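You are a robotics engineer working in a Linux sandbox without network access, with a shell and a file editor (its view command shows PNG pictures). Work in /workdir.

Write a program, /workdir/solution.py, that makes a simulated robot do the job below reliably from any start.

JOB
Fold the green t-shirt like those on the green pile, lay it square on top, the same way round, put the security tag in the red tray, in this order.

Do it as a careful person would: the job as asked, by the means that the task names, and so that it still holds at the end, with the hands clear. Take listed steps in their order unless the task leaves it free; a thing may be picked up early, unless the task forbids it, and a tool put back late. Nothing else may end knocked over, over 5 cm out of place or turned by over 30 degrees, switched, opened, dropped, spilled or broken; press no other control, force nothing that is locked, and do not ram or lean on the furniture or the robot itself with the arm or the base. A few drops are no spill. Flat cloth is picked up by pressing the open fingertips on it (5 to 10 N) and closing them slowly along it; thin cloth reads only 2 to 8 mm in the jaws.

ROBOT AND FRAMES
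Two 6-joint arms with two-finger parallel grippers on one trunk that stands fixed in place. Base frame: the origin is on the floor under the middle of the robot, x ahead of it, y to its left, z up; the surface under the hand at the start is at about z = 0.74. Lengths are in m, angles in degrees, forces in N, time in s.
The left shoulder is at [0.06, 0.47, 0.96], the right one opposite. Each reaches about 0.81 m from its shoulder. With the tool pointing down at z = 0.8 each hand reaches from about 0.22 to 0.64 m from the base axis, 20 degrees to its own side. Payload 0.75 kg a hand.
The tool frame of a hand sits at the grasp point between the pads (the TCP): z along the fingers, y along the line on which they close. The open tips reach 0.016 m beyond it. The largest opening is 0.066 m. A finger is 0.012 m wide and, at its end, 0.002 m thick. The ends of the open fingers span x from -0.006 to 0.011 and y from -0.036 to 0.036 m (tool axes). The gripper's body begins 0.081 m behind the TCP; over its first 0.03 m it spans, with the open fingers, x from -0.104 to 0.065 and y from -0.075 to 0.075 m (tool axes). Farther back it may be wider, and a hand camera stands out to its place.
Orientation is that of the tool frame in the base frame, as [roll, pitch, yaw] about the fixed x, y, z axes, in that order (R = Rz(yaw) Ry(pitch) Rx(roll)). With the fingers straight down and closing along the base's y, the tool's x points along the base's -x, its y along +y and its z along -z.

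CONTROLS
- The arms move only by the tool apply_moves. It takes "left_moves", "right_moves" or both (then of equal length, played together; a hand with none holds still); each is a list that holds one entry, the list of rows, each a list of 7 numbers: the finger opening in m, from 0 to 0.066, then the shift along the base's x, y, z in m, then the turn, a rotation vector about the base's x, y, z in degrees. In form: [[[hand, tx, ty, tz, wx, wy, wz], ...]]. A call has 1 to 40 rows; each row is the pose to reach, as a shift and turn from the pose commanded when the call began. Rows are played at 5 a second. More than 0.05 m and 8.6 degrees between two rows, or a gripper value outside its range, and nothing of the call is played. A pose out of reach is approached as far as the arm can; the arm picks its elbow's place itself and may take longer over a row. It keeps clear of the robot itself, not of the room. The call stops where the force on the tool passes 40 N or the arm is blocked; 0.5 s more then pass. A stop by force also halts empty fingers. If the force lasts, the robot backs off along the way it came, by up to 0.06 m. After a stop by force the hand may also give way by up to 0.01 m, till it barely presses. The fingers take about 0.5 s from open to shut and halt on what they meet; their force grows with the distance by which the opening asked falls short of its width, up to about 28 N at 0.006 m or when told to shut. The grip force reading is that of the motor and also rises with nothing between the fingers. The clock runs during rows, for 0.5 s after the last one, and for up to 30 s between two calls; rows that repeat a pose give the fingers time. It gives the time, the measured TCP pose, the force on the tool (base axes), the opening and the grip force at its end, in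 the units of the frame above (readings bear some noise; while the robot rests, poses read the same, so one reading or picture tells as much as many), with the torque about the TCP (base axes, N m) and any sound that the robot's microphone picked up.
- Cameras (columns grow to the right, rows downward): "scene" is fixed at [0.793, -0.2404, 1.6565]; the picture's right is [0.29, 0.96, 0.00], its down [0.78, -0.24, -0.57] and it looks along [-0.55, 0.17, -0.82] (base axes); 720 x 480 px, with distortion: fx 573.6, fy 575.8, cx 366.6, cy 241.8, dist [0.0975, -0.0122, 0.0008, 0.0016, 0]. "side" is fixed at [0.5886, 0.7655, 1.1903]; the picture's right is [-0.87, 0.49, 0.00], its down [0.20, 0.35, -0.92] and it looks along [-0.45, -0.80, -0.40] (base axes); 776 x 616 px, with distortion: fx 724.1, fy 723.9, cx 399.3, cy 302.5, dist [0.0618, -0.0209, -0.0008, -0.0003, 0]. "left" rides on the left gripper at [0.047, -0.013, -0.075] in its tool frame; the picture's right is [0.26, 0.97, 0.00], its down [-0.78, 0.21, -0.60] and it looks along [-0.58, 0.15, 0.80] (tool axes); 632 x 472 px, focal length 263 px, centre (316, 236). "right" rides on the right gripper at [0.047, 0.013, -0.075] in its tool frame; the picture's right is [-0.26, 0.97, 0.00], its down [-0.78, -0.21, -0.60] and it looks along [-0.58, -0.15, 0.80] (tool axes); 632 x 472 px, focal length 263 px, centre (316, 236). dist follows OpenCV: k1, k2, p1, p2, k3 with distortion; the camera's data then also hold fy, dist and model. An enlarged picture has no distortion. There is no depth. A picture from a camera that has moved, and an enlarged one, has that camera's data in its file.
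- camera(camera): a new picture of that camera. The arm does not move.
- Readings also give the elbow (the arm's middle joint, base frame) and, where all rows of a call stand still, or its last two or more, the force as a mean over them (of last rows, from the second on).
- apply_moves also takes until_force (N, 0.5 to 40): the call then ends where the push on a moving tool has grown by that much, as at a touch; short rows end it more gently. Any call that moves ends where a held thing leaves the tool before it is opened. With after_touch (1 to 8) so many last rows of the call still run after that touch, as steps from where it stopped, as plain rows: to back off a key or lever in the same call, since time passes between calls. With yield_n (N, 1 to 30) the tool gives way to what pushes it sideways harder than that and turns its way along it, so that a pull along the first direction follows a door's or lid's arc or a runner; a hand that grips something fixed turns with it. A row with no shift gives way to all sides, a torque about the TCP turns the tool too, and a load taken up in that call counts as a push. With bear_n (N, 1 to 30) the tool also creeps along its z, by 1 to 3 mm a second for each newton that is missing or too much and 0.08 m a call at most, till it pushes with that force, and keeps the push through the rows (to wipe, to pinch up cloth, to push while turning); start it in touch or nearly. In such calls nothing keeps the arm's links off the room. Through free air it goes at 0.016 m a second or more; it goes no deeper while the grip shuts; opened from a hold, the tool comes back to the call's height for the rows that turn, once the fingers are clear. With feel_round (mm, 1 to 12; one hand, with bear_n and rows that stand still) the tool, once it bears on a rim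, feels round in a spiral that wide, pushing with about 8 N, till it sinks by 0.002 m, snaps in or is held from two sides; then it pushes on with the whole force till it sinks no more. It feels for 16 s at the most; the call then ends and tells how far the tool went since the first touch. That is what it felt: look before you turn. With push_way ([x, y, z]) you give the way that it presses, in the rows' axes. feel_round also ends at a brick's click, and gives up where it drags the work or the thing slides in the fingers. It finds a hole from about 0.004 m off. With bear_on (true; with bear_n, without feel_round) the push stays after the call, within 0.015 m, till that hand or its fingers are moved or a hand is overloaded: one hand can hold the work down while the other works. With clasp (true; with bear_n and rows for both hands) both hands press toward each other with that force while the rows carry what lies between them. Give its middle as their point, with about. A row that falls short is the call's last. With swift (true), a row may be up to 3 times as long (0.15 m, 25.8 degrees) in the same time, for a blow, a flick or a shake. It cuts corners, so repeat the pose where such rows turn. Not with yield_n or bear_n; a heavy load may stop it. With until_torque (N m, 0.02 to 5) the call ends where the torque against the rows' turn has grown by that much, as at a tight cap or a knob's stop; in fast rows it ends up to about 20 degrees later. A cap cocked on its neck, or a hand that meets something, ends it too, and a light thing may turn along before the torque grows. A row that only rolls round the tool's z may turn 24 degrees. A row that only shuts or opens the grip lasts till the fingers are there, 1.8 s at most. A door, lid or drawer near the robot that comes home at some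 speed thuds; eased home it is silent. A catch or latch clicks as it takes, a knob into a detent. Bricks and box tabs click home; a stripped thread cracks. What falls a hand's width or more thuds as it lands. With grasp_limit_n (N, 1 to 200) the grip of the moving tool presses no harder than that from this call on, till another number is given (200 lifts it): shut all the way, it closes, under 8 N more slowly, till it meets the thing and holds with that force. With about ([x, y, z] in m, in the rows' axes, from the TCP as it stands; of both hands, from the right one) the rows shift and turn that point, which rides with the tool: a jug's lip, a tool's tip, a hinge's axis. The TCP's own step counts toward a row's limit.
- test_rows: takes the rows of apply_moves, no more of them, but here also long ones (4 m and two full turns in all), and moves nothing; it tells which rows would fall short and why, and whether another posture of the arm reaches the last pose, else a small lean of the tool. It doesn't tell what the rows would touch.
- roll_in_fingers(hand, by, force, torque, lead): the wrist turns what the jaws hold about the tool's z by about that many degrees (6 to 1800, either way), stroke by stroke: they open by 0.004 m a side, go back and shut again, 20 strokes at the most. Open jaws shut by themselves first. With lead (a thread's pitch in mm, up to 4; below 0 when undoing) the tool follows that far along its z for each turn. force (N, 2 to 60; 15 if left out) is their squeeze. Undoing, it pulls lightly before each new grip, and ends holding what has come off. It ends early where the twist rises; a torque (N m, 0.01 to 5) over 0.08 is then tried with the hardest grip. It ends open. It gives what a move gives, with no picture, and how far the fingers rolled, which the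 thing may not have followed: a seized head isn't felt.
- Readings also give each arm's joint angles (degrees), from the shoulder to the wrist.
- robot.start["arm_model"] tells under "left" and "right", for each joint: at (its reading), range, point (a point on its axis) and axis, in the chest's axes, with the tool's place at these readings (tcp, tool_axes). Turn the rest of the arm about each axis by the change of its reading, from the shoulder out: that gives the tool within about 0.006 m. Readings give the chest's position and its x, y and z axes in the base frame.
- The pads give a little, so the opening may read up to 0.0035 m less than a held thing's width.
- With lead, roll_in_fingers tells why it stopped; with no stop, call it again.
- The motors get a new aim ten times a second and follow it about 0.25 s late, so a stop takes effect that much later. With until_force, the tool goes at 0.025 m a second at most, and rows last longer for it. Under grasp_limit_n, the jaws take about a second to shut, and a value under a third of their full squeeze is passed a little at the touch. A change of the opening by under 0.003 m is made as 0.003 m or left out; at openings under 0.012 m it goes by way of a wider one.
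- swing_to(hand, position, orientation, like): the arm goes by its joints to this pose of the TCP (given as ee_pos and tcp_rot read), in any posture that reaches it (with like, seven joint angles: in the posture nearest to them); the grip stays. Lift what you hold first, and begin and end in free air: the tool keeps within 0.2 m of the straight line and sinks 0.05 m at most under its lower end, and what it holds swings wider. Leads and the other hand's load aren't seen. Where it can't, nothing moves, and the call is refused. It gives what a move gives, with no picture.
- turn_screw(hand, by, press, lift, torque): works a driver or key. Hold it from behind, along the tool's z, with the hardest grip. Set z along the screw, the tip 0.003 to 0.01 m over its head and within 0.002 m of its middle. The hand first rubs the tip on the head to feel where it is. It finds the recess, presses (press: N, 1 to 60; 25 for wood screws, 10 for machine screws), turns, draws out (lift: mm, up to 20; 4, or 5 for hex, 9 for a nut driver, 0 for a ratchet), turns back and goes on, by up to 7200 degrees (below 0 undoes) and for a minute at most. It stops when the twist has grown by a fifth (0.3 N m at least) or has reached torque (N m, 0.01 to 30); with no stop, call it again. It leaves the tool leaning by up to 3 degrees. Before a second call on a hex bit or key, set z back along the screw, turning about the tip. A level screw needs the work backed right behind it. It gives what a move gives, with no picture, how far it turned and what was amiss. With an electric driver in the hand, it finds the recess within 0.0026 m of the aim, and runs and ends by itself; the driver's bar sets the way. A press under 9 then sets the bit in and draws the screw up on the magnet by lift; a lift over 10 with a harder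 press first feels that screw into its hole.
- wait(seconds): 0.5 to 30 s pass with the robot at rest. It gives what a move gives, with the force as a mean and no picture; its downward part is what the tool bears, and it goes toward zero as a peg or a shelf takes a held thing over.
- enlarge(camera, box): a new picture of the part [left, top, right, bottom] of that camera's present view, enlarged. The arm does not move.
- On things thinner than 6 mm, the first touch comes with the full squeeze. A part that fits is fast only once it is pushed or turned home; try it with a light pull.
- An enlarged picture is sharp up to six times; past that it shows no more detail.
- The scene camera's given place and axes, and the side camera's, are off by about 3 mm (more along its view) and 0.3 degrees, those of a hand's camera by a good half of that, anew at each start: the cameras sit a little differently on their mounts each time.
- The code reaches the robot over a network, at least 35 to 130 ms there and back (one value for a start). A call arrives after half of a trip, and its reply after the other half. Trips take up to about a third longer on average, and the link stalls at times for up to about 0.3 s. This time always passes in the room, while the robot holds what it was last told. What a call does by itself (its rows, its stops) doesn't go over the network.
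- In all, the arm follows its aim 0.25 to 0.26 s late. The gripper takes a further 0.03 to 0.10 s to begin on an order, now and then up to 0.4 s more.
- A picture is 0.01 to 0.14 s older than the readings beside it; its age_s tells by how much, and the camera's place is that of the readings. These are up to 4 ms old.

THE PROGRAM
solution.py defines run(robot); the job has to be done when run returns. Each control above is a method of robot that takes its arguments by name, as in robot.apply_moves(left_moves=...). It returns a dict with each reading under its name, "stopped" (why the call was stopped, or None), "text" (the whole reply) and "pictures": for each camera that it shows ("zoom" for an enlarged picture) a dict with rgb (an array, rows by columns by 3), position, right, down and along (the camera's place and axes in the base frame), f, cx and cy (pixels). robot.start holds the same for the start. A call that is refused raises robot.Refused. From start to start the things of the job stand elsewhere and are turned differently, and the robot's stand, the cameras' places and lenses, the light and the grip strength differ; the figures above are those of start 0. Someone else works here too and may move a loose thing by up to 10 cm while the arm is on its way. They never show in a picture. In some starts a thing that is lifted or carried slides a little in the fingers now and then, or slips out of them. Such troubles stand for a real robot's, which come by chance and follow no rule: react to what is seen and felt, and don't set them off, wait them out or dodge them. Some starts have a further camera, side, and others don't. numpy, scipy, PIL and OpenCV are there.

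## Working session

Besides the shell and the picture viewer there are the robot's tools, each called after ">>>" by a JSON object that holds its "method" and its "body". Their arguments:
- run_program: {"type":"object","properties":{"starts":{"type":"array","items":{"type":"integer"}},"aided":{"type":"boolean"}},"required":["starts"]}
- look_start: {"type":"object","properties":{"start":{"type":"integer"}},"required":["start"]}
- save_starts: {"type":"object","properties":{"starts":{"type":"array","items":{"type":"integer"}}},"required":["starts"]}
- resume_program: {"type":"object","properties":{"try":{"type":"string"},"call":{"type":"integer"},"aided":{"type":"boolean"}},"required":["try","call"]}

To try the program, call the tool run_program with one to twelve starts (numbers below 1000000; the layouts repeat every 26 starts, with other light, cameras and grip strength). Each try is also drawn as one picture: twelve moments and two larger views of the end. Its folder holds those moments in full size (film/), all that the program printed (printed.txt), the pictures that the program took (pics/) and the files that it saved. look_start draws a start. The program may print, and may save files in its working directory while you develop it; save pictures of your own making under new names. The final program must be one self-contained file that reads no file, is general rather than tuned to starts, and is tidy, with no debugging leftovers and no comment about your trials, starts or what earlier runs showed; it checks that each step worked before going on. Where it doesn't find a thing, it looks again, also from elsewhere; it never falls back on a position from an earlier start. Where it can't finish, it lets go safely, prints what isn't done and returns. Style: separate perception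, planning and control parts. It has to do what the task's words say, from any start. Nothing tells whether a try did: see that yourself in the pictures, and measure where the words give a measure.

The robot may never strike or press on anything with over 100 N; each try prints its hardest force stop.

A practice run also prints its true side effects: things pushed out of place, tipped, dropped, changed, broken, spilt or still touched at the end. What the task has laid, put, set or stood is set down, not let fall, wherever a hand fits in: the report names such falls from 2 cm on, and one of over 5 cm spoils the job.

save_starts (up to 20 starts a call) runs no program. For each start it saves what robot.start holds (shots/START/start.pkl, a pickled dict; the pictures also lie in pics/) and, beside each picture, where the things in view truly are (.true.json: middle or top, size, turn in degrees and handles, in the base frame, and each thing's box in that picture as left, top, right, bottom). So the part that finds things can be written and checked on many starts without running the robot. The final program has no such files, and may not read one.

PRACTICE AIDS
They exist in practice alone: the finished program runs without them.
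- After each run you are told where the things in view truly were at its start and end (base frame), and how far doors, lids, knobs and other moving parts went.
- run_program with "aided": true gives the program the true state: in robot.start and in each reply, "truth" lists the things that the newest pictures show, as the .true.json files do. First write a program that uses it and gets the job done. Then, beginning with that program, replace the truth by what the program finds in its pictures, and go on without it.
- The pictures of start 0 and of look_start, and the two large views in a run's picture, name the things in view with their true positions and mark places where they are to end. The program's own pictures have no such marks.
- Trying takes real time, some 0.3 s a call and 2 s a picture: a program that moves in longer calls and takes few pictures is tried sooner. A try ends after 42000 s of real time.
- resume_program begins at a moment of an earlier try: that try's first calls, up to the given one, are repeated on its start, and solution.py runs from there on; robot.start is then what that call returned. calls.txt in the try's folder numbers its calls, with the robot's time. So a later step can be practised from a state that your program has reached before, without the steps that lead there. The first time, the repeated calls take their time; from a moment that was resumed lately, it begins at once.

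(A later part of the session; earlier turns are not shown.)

```bash
cd /workdir && cat src/e_job.py
```

```text
# ======================================================================
# The job
# ======================================================================

FOLDING, STACKING, TAG_AWAY = "fold the shirt", "lay it square on the pile", "put the tag in the tray"
PILE_BACK, TRAY_BACK = "put the pile back", "put the tray back"


class Job:
    def __init__(self, robot):
        self.calibration = Calibration()
        self.arms = Arms(robot, self.calibration)
        self.eyes = Eyes(robot, self.arms, self.calibration)
        self.hands = Hands(self.arms, self.eyes)
        self.undone = {FOLDING, STACKING, TAG_AWAY}
        self.table = self.cloth = self.tag = self.tray = self.tray_home = self.pile_home = None
        self.frame, self.folded = None, set()           # of the spread shirt, and its sides that are folded in
        self.pile = self.top = self.top_height = None   # the frames of the pile and of the shirt on top
        self.beneath = None                             # the pile as seen from the shirt, once that is laid on it

    def persist(self, step, *args, tries=3, then=None):
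        """Does a step; after trouble lets go and does it anew."""
        for left in reversed(range(tries)):
            try:
                return step(*args)
            except Trouble:
                self.hands.let_go()
                if not left:
                    raise
                if then:
                    then()

    # ---------------------------------------------------------------- looking

    def survey(self):
        """Looks over the table, measures the arms' errors on what stands there, and finds all things."""
        views = []
        for index, poses in enumerate(zip(*(survey_poses(hand) for hand in HANDS))):
            views += self.hands.views_from(dict(zip(HANDS, poses)))
            views += [self.eyes.view(name) for name in self.eyes.fixed if index == 3]
        self.eyes.learn_fingers(views)
        self.calibration.fit(views)
        self.pile = find_pile([view for view in views if view.name in HANDS])
        views += self.look_at_pile()
        self.calibration.fit(views)
        self.table = Table(*table_edges(views))
        views = [view for view in views if view.name in HANDS]
        self.pile = self.pile_home = self.top = find_top_shirt(views, self.pile)[0]
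        self.tray, self.tag = (self.find(kind, None, views) for kind in ("tray", "tag"))
        self.cloth = self.cloth_in(views) or self.look()

    def views_of(self, x, y):
        """Pictures of a place from above, by the hands that reach there."""
        hands = [hand for hand in HANDS if y * SIDE[hand] > -0.2]
        views = []
        if len(hands) == 2:
            for lean in (0.0, 27.0):
                views += self.hands.views({hand: Hold((x, y + 0.19 * SIDE[hand], 1.08 + lean / 900.0), -98.0 * SIDE[hand], lean)
                                           for hand in HANDS})
        else:
            for aside, yaw in ((-0.09, -60.0), (0.07, 30.0)):
                views += self.hands.views({hand: Hold((max(x - 0.06, 0.3), y - aside * SIDE[hand], 1.08), yaw * SIDE[hand])
                                           for hand in hands})
        return views

    def cloth_in(self, views):
        return find_cloth(views, [block(PILE_SIZE[0] + 0.035, PILE_SIZE[1] + 0.03, self.pile, PILE_TOP + 0.003)])

    def look(self, spot=None):
        """Looks at the shirt anew: where it is expected, else to both sides."""
        x, y = self.table.spread[:2] - [SHIRT_LENGTH / 2, 0.0] if spot is None else spot[:2]
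        for place in ((x, np.clip(y, -0.15, 0.15)), (0.45, -0.3), (0.45, 0.3)):
            cloth = self.cloth_in(self.views_of(*place))
            if cloth:
                self.cloth, self.frame = cloth, None if self.frame is None else cloth.fit(self.frame, self.folded)
                return cloth
        raise Trouble("the shirt is not to be seen")

    def find(self, kind, near, views=()):
        """The tray or the tag: in some pictures, else looked for around its last place, else all over the table."""
        state = find_thing(views, kind, near)
        if state is None and near is not None:
            state = find_thing(self.views_of(*near[:2]), kind, near)
        for y in (-0.45, 0.0, 0.35, -0.65):
            if state is None:
                state = find_thing(self.views_of(0.42, y), kind)
        if state is None:
            raise Trouble(f"the {kind} is not to be seen")
        return state

    def look_at_pile(self):
        """Finds the pile by its top shirt, near its last place or else on its side of the table; returns the pictures."""
        last = [] if self.pile is None else [self.pile]
        for place in last + [np.array([0.5, y, 0.0]) for y in (-0.2, -0.4, -0.6)]:
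            views = [view for pose in overhead_poses(place) for view in self.hands.views_from({"right": pose})]
            found = find_top_shirt(views, place)
            if found is not None:
                self.top, self.top_height = found
                self.pile = self.top if self.beneath is None else frame_from(self.beneath, self.top)
                return views
        raise Trouble("the pile is not to be seen")

    # ---------------------------------------------------------------- the tray, the tag and the pile

    def approach(self, kind, state, hand, stages):
        """Comes down to the tray or the tag through the Holds that stages gives for it; follows it if it has moved."""
        stage, searched = 0, False
        for _ in range(8):
            holds = stages(state)
            if stage == 0:
                self.hands.travel({**self.hands.idle(), hand: carrying(hand, *holds[0])})
            else:
                self.hands.settle(hand, carrying(hand, *holds[stage]))
            before, seen = state, find_thing([self.eyes.view(hand)], kind, state)
            if seen is None and not searched:
                state, stage, searched = self.find(kind, state), 0, True
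                continue
            state = state if seen is None else seen
            stage = stage + 1 if distance(state[:2], before[:2]) < 0.02 else 0
            if stage == len(holds):
                return state
        raise Trouble(f"the {kind} could not be approached")

    def move_tray(self, goal):
        """Lifts the tray a little by its left wall and sets it down in another frame."""
        def over(frame, spot, z):
            yaw = wrap(2 * frame[2]) / 2
            return Hold(at(placed(spot, (*frame[:2], yaw)), TABLE_Z + z), yaw)

        wall = (0.0, TRAY_SIZE[1] / 2 - 0.003)
        start = self.tray = self.approach("tray", self.tray, "left", lambda frame: [over(frame, (-0.01, 0.01), 0.2)])
        self.tray_home = start if self.tray_home is None else self.tray_home
        self.undone.add(TRAY_BACK)
        self.hands.must({"left": [to(carrying("left", *over(start, wall, 0.055)), 0.04)]})
        self.hands.grasp("left", over(start, wall, 0.013), 0.0005)
        self.hands.bring("left", [over(start, wall, 0.025), over(goal, wall, 0.025)])
        self.hands.set_down("left", over(goal, wall, 0.015), 0.035)
        self.tray = self.find("tray", goal)
        if distance(self.tray[:2], goal[:2]) > 0.025 or abs(wrap(2 * (self.tray[2] - goal[2]))) > 30.0:
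            raise Trouble("the tray does not stand where it should")

    def move_tag(self, hand, goal):
        """Carries the tag low over the table to a spot, or into the tray if the goal is that."""
        pile = Box(self.pile, PILE_SIZE, PILE_TOP + 0.01 if self.beneath is None else STACK_TOP + 0.005)
        tray = Box(self.tray, TRAY_SIZE, TABLE_Z + TRAY_SIZE[2])
        last = (goal, [pile], goal[2]) if goal is self.tray else (goal, [pile, tray], None)

        def stages(tag):
            lean, (yaw, _) = grasp_postures(hand, [(tag, [pile, tray], None), last])
            return [Hold(at(tag, TABLE_Z + z), yaw, lean) for z in (0.12, 0.045)]

        self.tag = self.approach("tag", self.tag, hand, stages)
        lean, yaws = grasp_postures(hand, [(self.tag, [pile, tray], None), last])
        self.hands.grasp(hand, Hold(at(self.tag, TABLE_Z + 0.002), yaws[0], lean), 0.03)
        way = self.table.tag_way(hand, self.tag, goal, pile, tray)
        self.hands.bring(hand, [Hold(point, -90.0 * SIDE[hand] if point[0] < 0.31 and 0 < index < len(way) - 1 else yaw, lean)
                                for index, (point, yaw) in enumerate(zip(way, np.linspace(*yaws, len(way))))])
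        self.tag = np.r_[goal[:2], 0.0]
        self.hands.set_down(hand, Hold(at(goal, TABLE_Z + 0.008), yaws[1], lean), 0.06)

    def slide_pile(self, goal):
        """Presses on the pile and slides it into a frame."""
        for within in (0.012, 0.015, 0.025, 0.035):
            way, turn = goal[:2] - self.pile[:2], wrap(goal[2] - self.pile[2])
            if np.linalg.norm(way) < within and abs(turn) < 500.0 * within:
                return
            if within == 0.035:
                raise Trouble("the pile did not slide into place")
            self.undone.add(PILE_BACK)
            self.hands.slide(self.pile, goal[:2] + 0.012 * unit(way), PILE_TOP, 1.08 * turn)
            self.pile = goal
            self.look_at_pile()

    def push_pile(self, goal):
        """Pushes the pile into a frame by its sides, so that the shirt on top stays as it lies."""
        def within(reach, angle):
            return distance(self.pile[:2], goal[:2]) < reach and abs(wrap(self.pile[2] - goal[2])) < angle

        for _ in range(8):
            push = None if within(0.02, 12.0) else pile_push(self.pile, goal, self.tag)
            if push is None:
                break
            self.hands.push("right", push[1])
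            self.pile = push[0]
            self.look_at_pile()
        if not within(0.04, 24.0):
            raise Trouble("the pile did not get back to its place")

    def make_room(self):
        """Moves the tray, the tag and the pile out of the shirt's way."""
        berth = self.table.tray_berth(self.tray)
        if berth is not None:
            self.persist(self.move_tray, berth)
        aside = self.table.pile_berth(self.pile_home)
        berth = self.table.tag_berth(self.tag, [self.pile_home, aside, self.table.pile_dock(aside)])
        if berth is not None:
            self.persist(self.move_tag, "right", berth)
            self.tag = self.find("tag", self.tag)
        self.persist(self.slide_pile, aside, then=self.look_at_pile)

    def put_back(self):
        """Returns the pile and the tray to their places."""
        if PILE_BACK in self.undone:
            self.persist(self.slide_pile if self.beneath is None else self.push_pile, self.pile_home, then=self.look_at_pile)
            self.undone.remove(PILE_BACK)
        if TRAY_BACK in self.undone:
            self.persist(self.move_tray, self.tray_home)
            self.undone.remove(TRAY_BACK)

    def put_tag_in_tray(self):
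        for _ in range(7):
            self.tray, self.tag = self.find("tray", self.tray), self.find("tag", self.tag)
            if (np.abs(seen_from(self.tag[:2], self.tray)) < np.array(TRAY_SIZE[:2]) / 2 - 0.015).all():
                return self.undone.remove(TAG_AWAY)
            try:
                self.move_tag(*self.table.tag_leg(self.tag, self.tray, self.pile))
            except Trouble:
                self.hands.let_go()
        raise Trouble("the tag did not get into the tray")

    # ---------------------------------------------------------------- spreading

    def take(self, plan, opening=0.036, draw=(0.0, 0.0)):
        """Pinches the shirt as a plan says; looks and plans anew if it has moved or is missed."""
        for attempt in range(3):
            pinches = plan(self.cloth)
            if not pinches or None in pinches:
                raise Trouble("the shirt is out of reach")
            views = self.hands.hover(pinches, opening)
            if attempt or all(self.cloth.still_in(view, pinch.spot) for view, pinch in zip(views, pinches)):
                if self.hands.pinch(pinches, opening, draw):
                    return pinches
            if self.hands.holding:
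                break
            self.look(self.cloth.centre)
        raise Trouble("the shirt could not be pinched")

    def fetch(self, tip):
        """Slides the heap so that a tip of it comes within the left hand's reach."""
        spot = points_of(self.cloth.field < 0.8 * self.cloth.field.min()).mean(0)
        goal = spot + [max(0.5, self.table.near + 0.22), self.table.y + 0.05] - tip
        self.hands.slide(spot, goal, TABLE_Z + 0.025)
        self.look(goal)

    def stretch(self):
        """Hangs the shirt from a tip, takes the tip farthest from that too, and lays it out between them."""
        def by_tip(hand, tip):
            return pinch_at(hand, tip + 0.012 * self.cloth.inward(tip))

        first = by_tip("left", self.cloth.handle())
        if first is None or first.lean > 30.0:
            self.fetch(self.cloth.handle())
        first, = self.take(lambda cloth: [by_tip("left", cloth.handle())], 0.044)
        x, y = max(0.48, self.table.near + 0.2), self.table.y
        self.hands.carry({"left": [at(first.spot, 0.9), (x, y - 0.08, 1.23), (x, y - 0.1, 1.19),
                                   (x, y + 0.06, 0.98), (x, y + 0.27, 0.8)]})
        self.cloth = self.cloth_in(self.hands.views({"right": Hold((x - 0.15, y - 0.16, 1.08), 0.0)}))
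        if not self.cloth:
            raise Trouble("the shirt is not to be seen")
        held = self.arms.tip("left")[:2]
        second, = self.take(lambda cloth: [by_tip("right", max(cloth.outline, key=lambda p: distance(p, held) - 0.35 * p[0]))], 0.044)
        half = min(0.22, distance(second.spot[:2], held) / 2 + 0.025)
        start = max(self.table.near + 0.02, 0.27)
        path = ((x - 0.06, 0.95), (start, 1.1), (start, 1.06), (start + 0.15, 0.92), (start + 0.35, 0.765))
        self.hands.carry({hand: [(ahead, y + SIDE[hand] * half, z) for ahead, z in path] for hand in HANDS})
        # The right sleeve is turned in on top, so that it cannot end up under the shirt.
        self.hands.carry({"right": [(start + 0.35 - back, y - half + inward, z)
                                    for back, inward, z in ((0.005, 0.03, 0.8), (0.015, 0.08, 0.8), (0.025, 0.115, 0.775))]}, 0.14)
        self.hands.release(opening=0.04)

    def hem(self):
        """The frame of the hem, if it lies straight and toward the robot."""
        misfit, hem = min([item for item in self.cloth.hems() if abs(wrap(item[1][2])) < 40], key=lambda item: item[0],
                          default=(1.0, None))
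        return hem if misfit < HEM_MISFIT else None

    def lay_by_hem(self, hem):
        """Lifts the shirt by the corners of its hem and draws it out flat toward the robot."""
        self.take(lambda cloth: hem_pinches(cloth, hem))
        span = HEM_WIDTH - 0.034
        y, end = self.table.y, self.table.spread[0] - SHIRT_LENGTH + 0.02
        top = TABLE_Z + SHIRT_LENGTH + 0.025
        far, farther = farthest_for_both(y, span, top), farthest_for_both(y, span, top - 0.06)
        path = ((hem[0] + 0.05, 0.86, 0), (far - 0.2, top - 0.1, 0), (far - 0.1, top, 0), (far, top, 0),
                (farther, top - 0.06, 0), ((farther + end) / 2 + 0.02, 0.93, 20), (end + 0.05, 0.785, 15),
                (end, TABLE_Z + 0.015, 0))
        self.hands.carry({hand: [Hold((x, y + SIDE[hand] * span / 2, z), -90.0 * SIDE[hand], lean, 0.0)
                                 for x, z, lean in path] for hand in HANDS})
        self.hands.release((-0.008, 0.0))

    def spread(self):
        """Works on the shirt until it lies flat, face down, with its hem toward the robot."""
        lays = 0
        for _ in range(10):
            hem = None if lays and self.cloth.printed else self.hem()
            if hem is None:
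                self.stretch()
            elif hem[0] < self.table.near + 0.004:
                spot = placed([0.2, 0.0], hem)
                self.hands.slide(spot, spot + [0.07, 0.0], TABLE_Z + 0.008)
                hem = None
            else:
                self.lay_by_hem(hem)
            lays = 0 if hem is None else lays + 1
            cloth = self.look()
            if lays and not cloth.printed:
                frame = cloth.fit(self.table.spread)
                if (cloth.share(placed(BODY_OUTLINE, frame), self.table.near) > 0.9
                        and (cloth.collar_depth(frame) > 0.006 or lays > 2)):
                    self.frame = frame
                    return
        raise Trouble("the shirt did not spread")

    # ---------------------------------------------------------------- folding

    def fold_over(self, plan, height, side=None):
        """Takes a point of the shirt over to its goal, if a plan finds one; the side given is then folded in."""
        if not plan(self.cloth):
            return
        pinch, = self.take(plan)
        start, goal = self.arms.tip(pinch.hand), at(pinch.goal, TABLE_Z + height)
        self.hands.carry({pinch.hand: arc(start, goal, max(0.4 * distance(start, goal), 0.025))}, 0.16)
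        self.hands.release(0.012 * unit(goal - start)[:2])
        self.folded |= {side} - {None}
        self.look()

    def fold_in(self, side, part):
        """Folds in what stands out on a part of one side."""
        reach = self.cloth.sleeve_reach(self.frame, side)
        self.fold_over(lambda cloth: side_fold(cloth, self.frame, side, part, self.table.near),
                       0.03 if side < 0 and part is not HEM else 0.018, side)
        if part is SLEEVE and reach > HEM_WIDTH / 2 - 0.02:
            self.fold_over(lambda cloth: sleeve_tuck(self.frame, side, reach), 0.03)

    def fold_sides(self):
        """Folds both sides in, so that a strip as wide as the pile is left."""
        for part in (SLEEVE, HEM, ANYWHERE):
            for side in (1, -1):
                self.persist(self.fold_in, side, part, then=self.look)
            self.push_on()
        if np.abs(self.cloth.strip(self.frame)[1] - PILE_SIZE[1]).max() > 0.045:
            raise Trouble("the sides did not fold in")

    def push_on(self):
        """Slides the shirt away from the robot if its hem lies too near to be pinched."""
        hem = self.frame[0] - SHIRT_LENGTH
        if hem < max(self.table.near - 0.015, NEAREST_X - 0.03):
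            shift = np.array([max(self.table.near + 0.03, NEAREST_X + 0.01) - hem, 0.0])
            spot = placed([-0.14, 0.0], self.frame)
            spot[0] = min(spot[0], 0.61 - shift[0])
            self.hands.slide(spot, spot + shift, TABLE_Z + 0.015)
            self.look()

    def fold_half(self):
        """Lays the hem on the shoulders; returns the frame of the package, x toward its collar."""
        def strip():
            return self.cloth.strip(self.frame)[0]

        pinches = self.take(lambda cloth: end_pinches(cloth, strip(), -0.38, -1, 0.01, max(NEAREST_X, self.table.near + 0.008)))
        frame = strip()
        paths = half_fold(self.cloth, frame, pinches)
        self.hands.carry(paths, 0.14)
        self.hands.release(0.012 * direction(frame[2]))
        package, size = self.look(paths["left"][-1].tip[:2] - [0.08, 0.07]).box(frame[2])
        if np.abs(size - PILE_SIZE).max() > 0.04:
            raise Trouble("the shirt did not fold in half")
        self.frame = None
        return package

    # ---------------------------------------------------------------- stacking

    def turn_round(self, package):
        """Slides the package nearer and turns its crease away from the robot; returns its frame, x toward the crease."""
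        self.hands.slide(package, self.table.turning, TABLE_Z + 0.012)
        package = self.look(self.table.turning).box(package[2])[0] + [0.0, 0.0, -180.0]
        for goal in (self.table.turning, self.table.lifting, self.table.lifting):
            turn = wrap(goal[2] - package[2])
            if distance(package[:2], goal[:2]) > 0.025 or abs(turn) > 14.0:
                self.hands.slide(package, goal, TABLE_Z + 0.012, 1.08 * turn)
                package = self.look(goal).box(goal[2])[0]
        return package

    def lay_on_pile(self, package):
        """Lifts the package by its crease and draws it onto the pile from beyond, collar side up."""
        def plan(cloth):
            return end_pinches(cloth, cloth.box(package[2])[0], 0.05, 1, CREASE[0])

        if plan(self.cloth) is None:
            raise Trouble("the folded shirt is out of reach")
        self.persist(self.slide_pile, self.table.pile_dock(self.pile, hull(self.cloth.outline), plan(self.cloth)[1]),
                     then=self.look_at_pile)
        pinches = self.take(plan, 0.044, -CREASE[1] * direction(package[2]))
        self.hands.carry(onto_pile(*self.cloth.box(package[2]), pinches, self.pile), 0.12)
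        self.hands.release(-0.012 * direction(self.pile[2]), 0.03)
        self.look_at_stack()

    def look_at_stack(self):
        """Finds how the shirt lies on the pile, which has stayed in its place; returns the pictures."""
        pile = self.pile
        views = self.look_at_pile()
        if self.top_height < PILE_TOP + 0.008 or distance(self.top[:2], pile[:2]) > 0.07:
            raise Trouble("the shirt does not lie on the pile")
        self.pile, self.beneath = pile, frame_in(pile, self.top)
        return views

    def square_up(self):
        """Draws the collar of the laid shirt to the middle of the pile."""
        for _ in range(2):
            pinch = abs(collar_offset(self.top, self.pile)) > COLLAR_SLACK and collar_pull(self.top, self.pile)
            if not pinch:
                return
            self.hands.hover([pinch], 0.03)
            if self.hands.pinch([pinch], 0.03):
                start = self.arms.tip("right")
                self.hands.carry({"right": arc(start, at(pinch.goal, STACK_TOP - 0.004), 0.012)}, 0.06)
                self.hands.release(opening=0.03)
            self.look_at_stack()

    def lies_square(self):
        return abs(collar_offset(self.top, self.pile)) < 0.025 and overhang(self.look_at_pile(), self.pile).max() < 0.025

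    # ---------------------------------------------------------------- all steps

    def fold_and_stack(self):
        self.make_room()
        self.persist(self.spread, then=self.look)
        self.fold_sides()
        package = self.persist(self.fold_half, tries=2)
        self.undone.discard(FOLDING)
        self.lay_on_pile(self.turn_round(package))

    def begin_anew(self):
        self.undone.add(FOLDING)
        self.frame, self.folded = None, set()
        self.look()

    def do(self):
        self.persist(self.survey, tries=2)
        try:
            self.persist(self.fold_and_stack, then=self.begin_anew)
            self.persist(self.square_up, then=self.look_at_stack)
        finally:
            self.put_back()
        if self.lies_square():
            self.undone.remove(STACKING)
        self.put_tag_in_tray()


CREASE = (0.01, 0.0)
COLLAR_SLACK = 0.016


def run(robot):
    job = Job(robot)
    try:
        job.do()
        job.hands.travel(job.hands.idle())
    except (Trouble, robot.Refused) as trouble:
        print(f"Stopped: {trouble}")
        job.hands.let_go()
    if job.undone:
        print("Not done:", "; ".join(sorted(job.undone)))
```

```bash
cd /workdir && cat dev/top.py dev/dbg.py dev/hooks.py dev/e7.py; cat tools/mock.py
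```

```text
def top_picture(views, z):
    """The plane at height z seen from above, each cell from the view that shows it best."""
    points = map_points(z)
    picture, best = np.zeros(MAP_SHAPE + (3,), np.float32), np.zeros(MAP_SHAPE, np.float32)
    for view in views:
        clear = view.sample((~view.hidden).astype(np.uint8), points)
        sight = np.linalg.norm(points - view.pose.p, axis=2)
        merit = clear * view.focal[0] ** 0.5 * (view.pose.p[2] - z) ** 2 / sight ** 3
        better = merit > best
        picture[better], best[better] = view.sample(view.image, points, cv2.INTER_LINEAR)[better], merit[better]
    return picture


import pickle, time, re
np.set_printoptions(precision=3, suppress=True, linewidth=200)
class Spy:
    def __init__(s,robot):
        s.r=robot; s.start=robot.start; s.Refused=robot.Refused; s.n=0; s.truth=robot.start.get('truth'); s.t0=time.time(); s.time=robot.start.get('time_s',0)
    def __getattr__(s,name):
        def f(**k):
            r=getattr(s.r,name)(**k); s.n+=1
            if r.get('truth'): s.truth=r['truth']
            s.time=r.get('time_s',s.time); s.last=r
            if name=='apply_moves' and not r.get('stopped'):
                for l in r['text'].split('\n'):
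                    if any(w in l for w in ('short','reach','ended')):
                        by=[float(x) for x in re.findall(r'short by ([\d.]+) m',l)]
                        i=max(l.find('out of reach'),l.find('ended'),l.find('short')-60,0)
                        if not by or max(by)>0.02 or 'stretched' not in l: trace('NOTE',l[i:i+170])
            if r.get('stopped'): trace('STOP',name,r['stopped'])
            return r
        return f
    def shirt(s):
        for t in s.truth or []:
            if t['name']=='green t-shirt': s._s=t
        return getattr(s,'_s',None)
SPY=None
def trace(*a):
    with open('trace.txt','a') as f: print(f'[{SPY.n} {SPY.time:.0f}s {time.time()-SPY.t0:.0f}r]',*a,file=f)
def spy(robot):
    global SPY; SPY=Spy(robot); return SPY
def state(tag,arms):
    t=SPY.shirt()
    trace(tag,*[f"{h[0]}{arms.tip(h)} w{arms.width(h)*1000:.1f}/{arms.state[h+'_gripper_force']:.0f} Fz{arms.state[h+'_wrist_force'][2]}" for h in HANDS],
      *(['\n      own',*t['own_corners'],'neck',t['neck'],'open',t['lies_open'],'top',t['top_z']] if t else []))
def bgr(img): return np.clip(img[:,:,::-1]*225,0,255).astype(np.uint8)
def upright(m): return np.ascontiguousarray(m[::-1,::-1])
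def px(p): c=cells_of(p); return (int(round(MAP_SHAPE[1]-1-c[1])),int(round(MAP_SHAPE[0]-1-c[0])))
NSHOT=[0]
def shot(tag,views,marks=(),lines=(),z=TABLE_Z+0.005):
    im=upright(bgr(top_picture([v for v in views if v.name in HANDS] or views,z))).copy(); t=SPY.shirt()
    if t:
        for i,c in enumerate(t['own_corners']+[t['neck']]): cv2.putText(im,'0123n'[i],np.array(px(c[:2]))+[-4,4],0,0.4,(255,0,255),1)
    for m in marks: cv2.circle(im,px(m[:2]),4,(0,0,255),1)
    for l in lines: cv2.polylines(im,[np.array([px(p) for p in l])],True,(255,0,0),1)
    NSHOT[0]+=1; name=f'm{SPY.n:03d}_{tag}'
    cv2.imwrite(name+'.png',im)
    pickle.dump(([(v.name,cv2.imencode('.jpg',np.clip(v.image*200,0,255).astype(np.uint8),[1,97,cv2.IMWRITE_JPEG_SAMPLING_FACTOR,cv2.IMWRITE_JPEG_SAMPLING_FACTOR_444])[1],np.packbits(v.hidden),tuple(v.pose),v.focal,v.centre,v.dist) for v in views],t),open(name+'.pkl','wb'))

LAYOUTS={0: [0.485, 0.009], 1: [0.404, 0.125], 2: [0.466, -0.165], 3: [0.411, -0.118], 4: [0.431, -0.163], 5: [0.514, -0.091], 6: [0.47, 0.168], 7: [0.425, -0.086], 8: [0.489, 0.224], 9: [0.513, -0.209], 10: [0.393, 0.035], 11: [0.515, -0.09], 12: [0.549, 0.164], 13: [0.483, -0.13], 14: [0.418, -0.068], 15: [0.604, -0.102], 16: [0.461, 0.154], 17: [0.553, -0.184], 18: [0.373, 0.032], 19: [0.457, -0.089], 20: [0.509, 0.153], 21: [0.495, 0.029], 22: [0.429, -0.072], 23: [0.485, -0.194], 24: [0.452, 0.067], 25: [0.445, 0.061]}
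def layout(): 
    c=SPY.shirt()['centre'][:2]; return min(LAYOUTS,key=lambda k:distance(LAYOUTS[k],c))
import traceback
def _wrap(cls,name,before=None,after=None):
    if not hasattr(cls,name): return
    f=getattr(cls,name)
    def g(self,*a,**k):
        if before: before(self,*a,**k)
        r=f(self,*a,**k)
        if after: after(self,r,*a,**k)
        return r
    setattr(cls,name,g)
STAGE=['start']
def _stage(n): 
    def b(self,*a,**k): STAGE[0]=n; trace('==',n)
    return b
for _n,_t in (('fetch','fetch'),('stretch','stretch'),('lay_by_hem','flat'),('fold_sides','side'),('fold_half','half'),('turn_round','turn'),('lay_on_pile','drape'),('move_tray','tray'),('move_tag','tag')): _wrap(Job,_n,before=_stage(_t))
def _cl(self,r,views):
    shot(STAGE[0]+('1' if len(views)==1 else ''),views,lines=[r.outline[::3]] if r else []); state('seen',self.arms)
def truths(tag):
    if SPY.truth: trace(tag,[(t['name'][:6],np.round(t['centre'],3).tolist(),t.get('yaw')) for t in SPY.truth if 'centre' in t and t['name'] in('folded green t-shirt','red tray','security tag')])
_wrap(Job,'cloth_in',after=_cl)
_wrap(Job,'survey',after=lambda s,r: trace('cal',round(s.calibration.error,2),'edges',round(s.table.near,3),round(s.table.left,3),'place',s.table.spread,'pile',s.pile,'tray',s.tray,'tag',s.tag))
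_wrap(Hands,'pinch',before=lambda s,p,*o: trace('pinch',*[f'{q.hand} {q.spot} {q.yaw:.0f} {q.lean:.0f}' for q in p]),after=lambda s,r,*a: state('pinched '+str(r),s.arms))
_wrap(Hands,'carry',after=lambda s,r,*a,**k: state('carried',s.arms))
_wrap(Hands,'slide',before=lambda s,*a: trace('slide',*a),after=lambda s,r,*a,**k: state('slid',s.arms))

_wrap(Job,'find',after=lambda s,r,k,*a: (trace('found',k,r),truths('  true')))
_wrap(Job,'look_at_pile',after=lambda s,r: (trace('pile',s.pile,round(s.top_height,3)),truths('  true')))
LASTV=[None]
_wrap(Job,'views_of',after=lambda s,r,*a:LASTV.__setitem__(0,r))
def judge(tag):
    if not SPY.truth: return
    t=SPY.shirt(); p=[x for x in SPY.truth if x['name']=='folded green t-shirt' and 'centre' in x and x['centre'][2]>0.785]
    if p:
        f=np.r_[p[0]['centre'][:2],p[0]['yaw']+90]; r=lambda q:np.round(1000*seen_from(np.array(q)[...,:2],f)).astype(int).tolist()
        trace('JUDGE',tag,'pile',f,'corners',r(t['corners']),'neck',r(t['neck']),'own',r(t['own_corners']),'top',t['top_z'],'open',t['lies_open'])
def _onpile(s,r,*a):
    shot('onpile',r,lines=[rectangle(*PILE_SIZE,s.pile)],z=PILE_TOP+0.015); judge(STAGE[0])
    trace('STACK',frame_in(s.top,s.pile),'collar',round(collar_offset(s.top,s.pile),3),'over',overhang(r,s.pile),'h',round(s.top_height,3))
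_wrap(Job,'look_at_stack',after=_onpile)
_wrap(Job,'look_at_pile',after=lambda s,r: STAGE[0] in('back','tray','check') and s.beneath is not None and _onpile(s,r))
_wrap(Job,'square_up',before=_stage('square')); _wrap(Job,'lies_square',before=_stage('check'))
_wrap(Hands,'push',before=lambda s,h,p:trace('push',np.round(p[0].p,3),np.round(p[-2].p,3)),after=lambda s,r,*a:state('pushed',s.arms))
_pp=pile_push
def pile_push(*a):
    r=_pp(*a); trace('pushplan',a[0],'->',r and r[0],'goal',a[1]); return r
_wrap(Cloth,'sleeve_reach',after=lambda s,r,f,side:trace('reach',side,round(r,3)))
_carry=Hands.carry
def _split(s,paths,*a,**k):
    if STAGE[0]!='drape' or not SPY.truth: return _carry(s,paths,*a,**k)
    for i,j in ((0,4),(4,6),(6,8),(8,99)):
        _carry(s,{h:p[i:j] for h,p in paths.items()},*a,**k)
        if j==99: return
        for n in ('scene','right'):
            s.eyes.robot.camera(camera=n)
            if any(t['name']=='green t-shirt' for t in SPY.truth): break
        t=SPY.shirt(); L,R=s.arms.tip('left'),s.arms.tip('right'); m=(L+R)/2; f=np.r_[m[:2],bearing(L-R)-90]
        q=lambda p:np.round(1000*np.r_[seen_from(p[:2],f),p[2]-m[2]]).astype(int).tolist() if len(p)>2 else np.round(1000*seen_from(p[:2],f)).astype(int).tolist()
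        trace('HANG',j,'yaw',round(f[2]),'L',q(L),'miss',*[np.round(1000*(s.arms.tip(h)-paths[h][j-1].tip)).astype(int) for h in HANDS],'neck',q(t['neck']),'own',*[q(c) for c in t['own_corners']])
Hands.carry=_split
_wrap(Job,'put_back',before=_stage('back'))
_wrap(Job,'approach',after=lambda s,r,k,*a:(trace('approached',k,r)))
_wrap(Hands,'grasp',after=lambda s,r,h,*a:trace('grasped',h,s.arms.tip(h),s.arms.width(h)))
_wrap(Hands,'let_go',before=lambda s:trace('LETGO',traceback.format_exc().strip().split('\n')[-1][-90:]))
_wrap(Cloth,'collar_depth',after=lambda s,r,*a:trace('collar',round(r,4)))
_wrap(Table,'pile_dock',after=lambda s,r,*a:trace('dock',r))
_wrap(Cloth,'fit',after=lambda s,r,*a,**k: trace('fit',r,'share',round(s.share(placed(BODY_OUTLINE,r),JOB[0].table.near),3)))
_wrap(Cloth,'box',after=lambda s,r,*a,**k: trace('box',*r))
_wrap(Cloth,'strip',after=lambda s,r,*a,**k: trace('strip',r[0],np.round(r[1][::2],3)))
_wrap(Cloth,'still_in',after=lambda s,r,*a,**k: r or trace('MOVED?'))
JOB=[None]
_wrap(Job,'__init__',after=lambda s,r,*a: JOB.__setitem__(0,s))
_run=run
def run(robot):
    robot=spy(robot)
    try: _run(robot)
    except Exception: trace(traceback.format_exc()); print(traceback.format_exc()[-300:])
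def _dump(name):
    def b(J,*a,**k):
        d={k_:v for k_,v in J.__dict__.items() if k_ in('pile','tray','tag','pile_home','tray_home','top','top_height','beneath','frame','folded','undone')}
        pickle.dump(dict(job=d,arms={h:J.calibration.arms[h].values for h in HANDS},mounts=J.calibration.mounts,edges=(J.table.near,J.table.left),
            fingers={h:np.packbits(m) for h,m in J.eyes.fingers.items()},aim={h:tuple(J.arms.aim[h]) for h in HANDS},grip=J.arms.grip,yaw=J.hands.yaw,mask=np.packbits(J.cloth.mask),args=a,state={k_:v for k_,v in J.arms.state.items() if k_!='pictures'}),open(f's{SPY.n:03d}_{name}.st','wb'))
    return b
for _n in ('fold_sides','fold_half','turn_round','lay_on_pile','square_up','put_back'): _wrap(Job,_n,before=_dump(_n))
def _var(J,r):
    global TURN_IN
    lay=layout(); TURN_IN={0:["right"],16:["right"],22:["right"],23:["right"],7:["right"],8:["right"]}.get(lay,["left","right"]); trace('variant',lay,TURN_IN)
_wrap(Job,'survey',after=_var)
"""Plays solution.py on an ideal robot with canned pictures: catches Python errors and row limits."""
import pickle,sys,os,json,glob,numpy as np
from scipy.spatial.transform import Rotation as Ro
st=int(sys.argv[1]) if len(sys.argv)>1 else 0
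G={}; exec(compile(open('/workdir/solution.py').read(),'solution.py','exec'),G)
rec,T=pickle.load(open(glob.glob(f'/workdir/runs/006_start{st}/survey.pkl')[0],'rb'))
class M:
    class Refused(Exception): pass
    def __init__(s):
        s.start=pickle.load(open(f'/workdir/shots/{st}/start.pkl','rb')); s.s={k:v for k,v in s.start.items() if k!='pictures'}; s.rec=list(rec); s.t=0
        s.truth=json.load(open(f'/workdir/shots/{st}/pics/000_scene.true.json'))['things']; s.start['truth']=s.truth; s.last={}
    def camera(s,camera):
        for i,r in enumerate(s.rec):
            if r[0]==camera: s.last[camera]=s.rec.pop(i)[1]; break
        else:
            if camera in ('left','right'): return {'pictures':{camera:s.render(camera)},'truth':s.truth}
        return {'pictures':{camera:s.last.get(camera,s.start['pictures'].get(camera))},'truth':s.truth}
    def render(s,h): return s.start['pictures'][h]
    stage=None; held=False; n=0; moved=False; rel=0; rstage=None
    def apply_moves(s,**k):
        n=set()
        if s.rstage!=G['STAGE'][0]: s.rstage=G['STAGE'][0]; s.rel=0
        if 'bear_n' in k: s.rel+=1; s.moved=True
        for h in ('left','right'):
            if h+'_moves' in k:
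                rows=np.array(k[h+'_moves'][0]); n.add(len(rows)); assert 1<=len(rows)<=40
                P=np.vstack([np.zeros(3),rows[:,1:4]]); R=Ro.from_rotvec(np.vstack([np.zeros(3),rows[:,4:]]),degrees=True)
                assert np.linalg.norm(np.diff(P,axis=0),axis=1).max()<=0.05 and np.degrees((R[1:]*R[:-1].inv()).magnitude()).max()<=8.6 and 0<=rows[:,0].min() and rows[:,0].max()<=0.066
                p0=np.array(s.s[h+'_ee_pos']); R0=Ro.from_euler('xyz',s.s[h+'_tcp_rot'],degrees=True)
                bad=[(i,round(G['leeway'](h,G['Pose'](p0+P[i],(R[i]*R0).as_matrix())))) for i in range(1,len(P))]; bad=[b for b in bad if b[1]<-1]
                if bad: print('reach',G['STAGE'][0],h,(p0+P[-1]).round(2),bad[:6])
                s.s[h+'_ee_pos']=list(p0+P[-1]); s.s[h+'_tcp_rot']=list((R[-1]*R0).as_euler('xyz',degrees=True)); s.s[h+'_width']=max(rows[-1,0],0.044 if G['STAGE'][0]=='tag' else 0.004); s.s[h+'_gripper_force']=28*(rows[-1,0]==0)
        assert len(n)==1; s.t+=0.2*n.pop()+0.6
        return dict(s.s,stopped=None,time_s=s.t,text='')
    def wait(s,seconds): s.t+=seconds; return dict(s.s,stopped=None,time_s=s.t,text='')
Job=G['Job']; placed=G['placed']; bh=G['both_halves']; H=G['HALF_SHIRT']; _ci=Job.cloth_in; CNT={}
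def cloth_in(J,views):
    st_=G['STAGE'][0]; P=J.table.spread; n=CNT[st_]=CNT.get(st_,0)+1
    if st_=='start': return _ci(J,views)
    fo=np.array([(-0.014,0),(0,0.045),(-0.03,0.088),(-0.43,0.088),(-0.43,0)]); pk=bh(np.maximum(fo,[-0.225,-1]))+[0.114,0]
    if st_=='fetch': poly=np.array([(0.07,0.1),(0.03,0.1),(-0.05,0.1),(-0.1,-0.05),(0.05,-0.1),(0.05,0.06)])+[0.45,-0.05]
    elif st_ in('stretch','line') and len(views)==1: poly=np.array([(0.48,0.27),(0.56,0.06),(0.42,-0.12),(0.4,0.06)])+[0,P[1]]
    elif st_=='stretch': poly=bh(np.array([(0.62,0.24),(0.54,0.2),(0.54,0.157),(0.33,0.157)]))+[0,P[1]]
    elif st_=='flat': poly=placed(bh(H),P)
    elif st_=='side': poly=placed([np.vstack([np.vstack([fo[:3],[(-0.25,0.088),(-0.43,0.15)],fo[4:]]),H[::-1]*[1,-1]]),np.vstack([fo,H[::-1]*[1,-1]]),bh(fo)][min(n-1,2)],P+[max(0,J.table.near+0.02-P[0]+0.43)*(n>2),0,0])
    elif st_=='half': poly=placed(pk,P-[0.114,0,0])
    else: poly=placed(pk,J.table.turning*[1,1,0] if st_=='turn' and n==1 else (J.table.turning if st_=='turn' and n==2 else J.table.lifting)+[0,0,180])
    return G['Cloth'](G['region'](poly),False)
def lap(J):
    for p in G['overhead_poses'](J.pile): J.hands.travel({**J.hands.idle(),'right':p})
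    first=G['STAGE'][0]=='drape' and J.hands.arms.robot.r.rel and abs(J.arms.grip['left']-0.066)<1 and CNT.get('laid')
    J.top=G['frame_from']([0.01,-0.02,-7],J.pile) if first and J.beneath is None else J.pile; J.top_height=0.83; return []
_r=G['Hands'].release
def rel(s,*a,**k): CNT['laid']=G['STAGE'][0]=='drape'; return _r(s,*a,**k)
G['Hands'].release=rel
Job.cloth_in=cloth_in; _f=Job.find; Job.find=lambda J,k,near,v=():_f(J,k,near,v) if near is None else near; Job.approach=lambda J,k,s,h,f:(f(s),s)[1]; Job.look_at_pile=lap; G['overhang']=lambda *a:np.zeros(4); G['shot']=lambda *a,**k:0; G['Cloth'].still_in=lambda *a:True
if 'MOCK' in os.environ: exec(os.environ['MOCK'])
os.makedirs('/tmp/mock',exist_ok=True); os.chdir('/tmp/mock'); os.system('rm -f /tmp/mock/*'); m=M(); G['run'](m); print('ok',m.t)
```

```bash
cd /workdir && sed -n 1,290p src/b_vision.py
```

```text
# ======================================================================
# Perception: pictures and maps of the table
# ======================================================================

UNKNOWN, PLAIN, GREEN, RED, ORANGE, BLUE, GREY = range(7)
CELL = 0.002
MAP_ORIGIN = np.array([0.08, -0.9])
MAP_SHAPE = (470, 860)


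def disc(radius):
    return cv2.getStructuringElement(cv2.MORPH_ELLIPSE, (2 * int(radius) + 1,) * 2)


def grown(mask, radius):
    return cv2.dilate(mask.astype(np.uint8), disc(radius)) > 0


def opened(mask, radius):
    return cv2.morphologyEx(mask.astype(np.uint8), cv2.MORPH_OPEN, disc(radius)) > 0


def closed(mask, radius):
    return cv2.morphologyEx(mask.astype(np.uint8), cv2.MORPH_CLOSE, disc(radius)) > 0


def blobs(mask, least):
    """The connected parts of a mask with at least so many pixels, the largest first."""
    count, labels, stats, _ = cv2.connectedComponentsWithStats(mask.astype(np.uint8))
    order = sorted(range(1, count), key=lambda i: -stats[i, cv2.CC_STAT_AREA])
    return [labels == i for i in order if stats[i, cv2.CC_STAT_AREA] >= least]


def round_part(mask):
    """The thickest part of a mask, without the tails that shadows add to it."""
    mask = ndimage.binary_fill_holes(closed(mask, 2))
    thick = blobs(opened(mask, 0.7 * cv2.distanceTransform(mask.astype(np.uint8), cv2.DIST_L2, 5).max()), 1)
    return thick[0] if thick else mask


def colour_classes(image):
    """Classes of the pixels of an image that is scaled so that the table reads 1."""
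    r, g, b = image.transpose(2, 0, 1)
    top = image.max(2)
    classes = np.full(top.shape, UNKNOWN, np.uint8)
    classes[top > 0.2] = GREY
    classes[top > 0.62] = PLAIN
    classes[(g > 1.24 * np.maximum(r, b)) & (g - np.maximum(r, b) > 0.03)] = GREEN
    classes[(b > 1.45 * r) & (b > 1.15 * g) & (b - r > 0.1)] = BLUE
    warm = (r > 1.45 * b) & (r > 1.25 * g) & (r - b > 0.15)
    classes[warm & (r > 1.5 * g)] = RED
    classes[warm & (g > 1.45 * b) & (r > 0.55)] = ORANGE
    return classes


class View:
    """A picture with the pose of its camera and the colour class of each pixel."""

    def __init__(self, name, picture, read=None):
        self.name, self.read = name, read
        self.given = Pose(np.array(picture["position"], float),
                          np.column_stack([picture[key] for key in ("right", "down", "along")]))
        self.pose = self.given
        self.focal = np.array([picture["f"], picture.get("fy", picture["f"])])
        self.centre = np.array([picture["cx"], picture["cy"]])
        self.dist = np.array(picture.get("dist", np.zeros(5)), float)
        self.image = picture["rgb"].astype(np.float32) / self.white(picture["rgb"])
        self.classes = colour_classes(cv2.GaussianBlur(self.image, (0, 0), 0.7))
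        self.hidden = np.zeros(self.classes.shape, bool)

    def white(self, rgb):
        """The colour that the pale table has in this picture."""
        pixels = np.indices(rgb.shape[:2])[::-1, ::6, ::6].reshape(2, -1).T
        colours = rgb[pixels[:, 1], pixels[:, 0]].astype(np.float32) + 1.0
        spots = self.on_plane(pixels.astype(float), TABLE_Z)
        pale = (colours.min(1) > 0.62 * colours.max(1)) & (colours.max(1) > 0.45 * np.percentile(colours, 99.5))
        on_table = pale & (np.abs(spots - [0.6, -0.05]) < [0.3, 0.55]).all(1)
        colours = colours[on_table if on_table.sum() > 100 else pale] if pale.sum() > 20 else np.full((1, 3), 200.0)
        level = colours.sum(1)
        return np.median(colours[level >= np.percentile(level, 40)], axis=0).astype(np.float32)

    def hide(self, mask):
        self.hidden |= mask
        self.classes[mask] = UNKNOWN

    def covered_by(self, solids):
        """The pixels that convex solids, each given by its corners, take up."""
        mask = np.zeros(self.classes.shape, np.uint8)
        for corners in solids:
            local = (corners - self.pose.p) @ self.pose.R
            if local[:, 2].max() > 0.03:
                pixels = local[:, :2] / np.maximum(local[:, 2:], 0.01) * self.focal + self.centre
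                cv2.fillConvexPoly(mask, cv2.convexHull(pixels.astype(np.int32)), 1)
        return mask > 0

    def project(self, points, pose=None):
        """Pixel coordinates of points; those behind or far beside the camera come out negative."""
        pose = pose or self.pose
        local = (np.asarray(points) - pose.p) @ pose.R
        xy = local[..., :2] / np.maximum(local[..., 2:], 1e-3)
        r2 = (xy ** 2).sum(-1, keepdims=True)
        if self.dist.any():
            k1, k2, p1, p2 = self.dist[:4]
            xy = xy * (1 + k1 * r2 + k2 * r2 ** 2 + 2 * (xy @ [p2, p1])[..., None]) + r2 * [p2, p1]
        return np.where(r2 < 4.0, xy * self.focal + self.centre - 0.5, -99.0)

    def rays(self, pixels):
        matrix = np.array([[self.focal[0], 0, self.centre[0]], [0, self.focal[1], self.centre[1]], [0, 0, 1]])
        xy = cv2.undistortPoints(np.reshape(pixels, (-1, 1, 2)) + 0.5, matrix, self.dist)[:, 0]
        return np.column_stack([xy, np.ones(len(xy))]) @ self.pose.R.T

    def on_plane(self, pixels, z):
        rays = self.rays(pixels)
        return (self.pose.p + rays * (z - self.pose.p[2]) / np.minimum(rays[:, 2:], -1e-3))[:, :2]

    def sample(self, layer, points, mode=cv2.INTER_NEAREST):
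        """The values of a layer of this picture at a grid of points; zero outside of the picture."""
        return cv2.remap(layer, self.project(points).astype(np.float32), None, mode)


def map_points(z):
    cells = np.indices(MAP_SHAPE, np.float32).transpose(1, 2, 0)
    return np.dstack([cells * CELL + MAP_ORIGIN, np.full(MAP_SHAPE, z)]).astype(np.float32)


def points_of(mask):
    return np.argwhere(mask) * CELL + MAP_ORIGIN


def cells_of(points):
    return (np.asarray(points) - MAP_ORIGIN) / CELL


def value_at(layer, points):
    cells = np.moveaxis(cells_of(points), -1, 0)
    values = ndimage.map_coordinates(layer.astype(np.float32, copy=False), cells.reshape(2, -1),
                                     order=1, mode="nearest")
    return values.reshape(cells.shape[1:])


def region(polygon):
    mask = np.zeros(MAP_SHAPE, np.uint8)
    cv2.fillPoly(mask, [np.round(cells_of(polygon)[:, ::-1] * 16).astype(np.int32)], 1, shift=4)
    return mask > 0


def rectangle(length, width, frame=(0.0, 0.0, 0.0)):
    return placed(np.array([[1, 1], [-1, 1], [-1, -1], [1, -1]]) * [length / 2, width / 2], frame)


def signed_distance(mask):
    """Distance to the outline of a mask in metres, negative inside."""
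    inside, outside = (cv2.distanceTransform(m.astype(np.uint8), cv2.DIST_L2, 5) for m in (mask, ~mask))
    return np.where(mask, 0.5 - inside, outside - 0.5).astype(np.float32) * np.float32(CELL)


def outline_of(mask):
    contours, _ = cv2.findContours(mask.astype(np.uint8), cv2.RETR_EXTERNAL, cv2.CHAIN_APPROX_NONE)
    return max(contours, key=len)[:, 0, ::-1] * CELL + MAP_ORIGIN


def colour_map(views, colours, z, solids=()):
    """Where the plane at height z has one of some colours in nearly all views."""
    points = map_points(z)
    votes, against = np.zeros(MAP_SHAPE, np.float32), np.zeros(MAP_SHAPE, np.float32)
    for view in views:
        classes = view.sample(np.where(view.covered_by(solids), np.uint8(UNKNOWN), view.classes), points)
        weight = ((view.pose.p[2] - z) / np.linalg.norm(points - view.pose.p, axis=2)) ** 6
        match = np.isin(classes, colours)
        votes += weight * match
        against += weight * ~match * np.choose(classes, (0.0, 1.0, 1.0, 1.0, 1.0, 1.0, 0.3))
    return votes > 1.5 * against + 1e-4


# ======================================================================
# Perception: the tray, the tag, and the arms' errors measured on them
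# ======================================================================

TRAY_SIZE = (0.14, 0.10, 0.03)
TAG_RADIUS, TAG_HEIGHT = 0.023, 0.023
PILE_SIZE, PILE_TOP = (0.229, 0.189), TABLE_Z + 0.062
STACK_TOP = PILE_TOP + 0.032        # with the folded shirt on it
PRINT_BACK = 0.045          # the orange print lies this far behind the middle of a folded shirt
HALF_FOLDED = np.array([(0.098, 0.0), (0.112, 0.045), (0.088, 0.091), (-0.114, 0.091), (-0.114, 0.0)])
RIM = np.array([direction(angle) for angle in range(0, 360, 30)])

Sighting = namedtuple("Sighting", "view kind spot pixel directions extents")


def rounded_rectangle(length, width, radius, z):
    ring = np.array([direction(angle + 0.01) for angle in range(0, 360, 15)])
    points = ring * radius + np.sign(ring) * [length / 2 - radius, width / 2 - radius]
    return np.column_stack([points, np.full(len(points), z)])


SHAPES = {
    "tray": np.vstack([rounded_rectangle(*TRAY_SIZE[:2], 0.012, TABLE_Z + TRAY_SIZE[2]),
                       rounded_rectangle(TRAY_SIZE[0] - 0.006, TRAY_SIZE[1] - 0.006, 0.012, TABLE_Z)]),
    "tag": np.vstack([rounded_rectangle(2 * r, 2 * r, r, TABLE_Z + z) for r, z in
                      ((0.02, 0.0), (TAG_RADIUS, 0.005), (0.006, TAG_HEIGHT))]),
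}


def sighting(view, kind, blob, z, whole):
    """A blob with its place on the plane z and its extents in the directions where nothing hides it."""
    pixels = np.argwhere(blob)[:, ::-1].astype(float)
    spots = view.on_plane(pixels[::max(1, len(pixels) // 300)], z)
    spot = spots.mean(0)
    if not (0.15 < spot[0] < 1.1 and abs(spot[1]) < 0.95) or kind == "tag" and (spot[0] > 0.75 or spot[1] > 0.6):
        return None, 0.0
    blocked = grown(np.pad(view.hidden | (view.classes == UNKNOWN) & ~grown(blob, 3), 1, constant_values=True), 4)
    blocked = blocked[1:-1, 1:-1]
    extents = pixels @ RIM.T
    free = np.array([not blocked[blob][extents[:, i] > extents[:, i].max() - 1].any() for i in range(len(RIM))])
    if free.sum() < (len(RIM) if whole else 5):
        return None, 0.0
    area = cv2.contourArea(cv2.convexHull(spots.astype(np.float32)))
    return Sighting(view, kind, spot, pixels.mean(0), RIM[free], extents.max(0)[free] + 0.3), area


def sightings_in(view):
    """What looks like the tray, the tag or the orange print of a pile."""
    found = []
    for blob in blobs(closed(view.classes == RED, 2), 150)[:4]:
        seen, area = sighting(view, "tray", blob, TABLE_Z + 0.02, False)
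        if 0.006 < area < 0.03:
            found.append(seen)
    dull = (view.classes == GREY) | (view.classes == UNKNOWN) & ~view.hidden
    level = view.image.mean(2)
    for blob in [blob for blob in blobs(opened(dull, 2), 40)[:25] if blob.sum() < 30000]:
        around = np.bincount(view.classes[grown(blob, 7) & ~grown(blob, 4)], minlength=7)
        core = blob & (level < (np.median(level[blob]) + 0.8) / 2)
        if around[PLAIN] < 0.9 * around.sum():
            if around[[PLAIN, RED]].sum() < 0.6 * around.sum() or around[[PLAIN, RED, GREEN]].sum() < 0.85 * around.sum():
                continue
            core = round_part(blob & (level < (np.percentile(level[blob], 25) + 0.65) / 2))
        if core.any():
            seen, area = sighting(view, "tag", core, TABLE_Z + 0.008, True)
            if 0.0009 < area < 0.004:
                found.append(seen)
    for blob in blobs(view.classes == ORANGE, 12)[:6]:
        around = view.classes[grown(blob, 8) & ~grown(blob, 4)]
        for kind, colour in (("green print", GREEN), ("blue print", BLUE)):
            if (around == colour).mean() > 0.55:
                seen, area = sighting(view, kind, blob, TABLE_Z + 0.07, True)
                if 0.0003 < area < 0.004:
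                    found.append(seen)
    return found


def agreeing(sightings, kind, within):
    """The largest group of sightings of a kind that lie close together."""
    same = [s for s in sightings if s.kind == kind]
    return max(([s for s in same if distance(s.spot, t.spot) < within] for t in same), key=len, default=[])


def misfit(seen, state, camera):
    """Pixel errors of a sighting of a thing at (x, y, yaw), or of a print at (x, y, z)."""
    if seen.kind not in SHAPES:
        return 2.0 * (seen.view.project(state, camera) - seen.pixel)
    points = SHAPES[seen.kind] @ rot_z(state[2]).T + at(state, 0.0)
    return 0.7 * ((seen.view.project(points, camera) @ seen.directions.T).max(0) - seen.extents)


def locate(group):
    """The state of the one thing that a group of sightings shows."""
    spot = np.median([s.spot for s in group], axis=0)
    thirds, scale = {"tray": ((0.0, 60.0, 120.0), 5.0), "tag": ((0.0,), 5.0)}.get(group[0].kind, ((PILE_TOP,), 0.01))
    fits = [least_squares(lambda x: np.concatenate([misfit(s, x, s.view.pose) for s in group]
                                                   + [[0.01 * (x[2] - third) / scale]]),
                          np.r_[spot, third], loss="soft_l1", x_scale=[0.01, 0.01, scale]) for third in thirds]
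    return min(fits, key=lambda fit: fit.cost).x


def find_thing(views, kind, near=None, within=0.16):
    """The state of the tray, the tag or a print, if it is seen near a place; else None."""
    sightings = [s for view in views for s in sightings_in(view) if near is None or distance(s.spot, near[:2]) < within]
    group = agreeing(sightings, kind, 0.05)
    return locate(group) if group else None


class Calibration:
    """The errors of both arms and of the fixed cameras, fitted to sightings of things at rest."""

    ARM_SPREAD = np.r_[1.0, 1.0, 1.5, 4.0, 3.0, 3.0, [0.2] * 3, [0.002] * 3]
    MOUNT_SPREAD = np.r_[[0.3] * 3, [0.003] * 3]

    def __init__(self):
```

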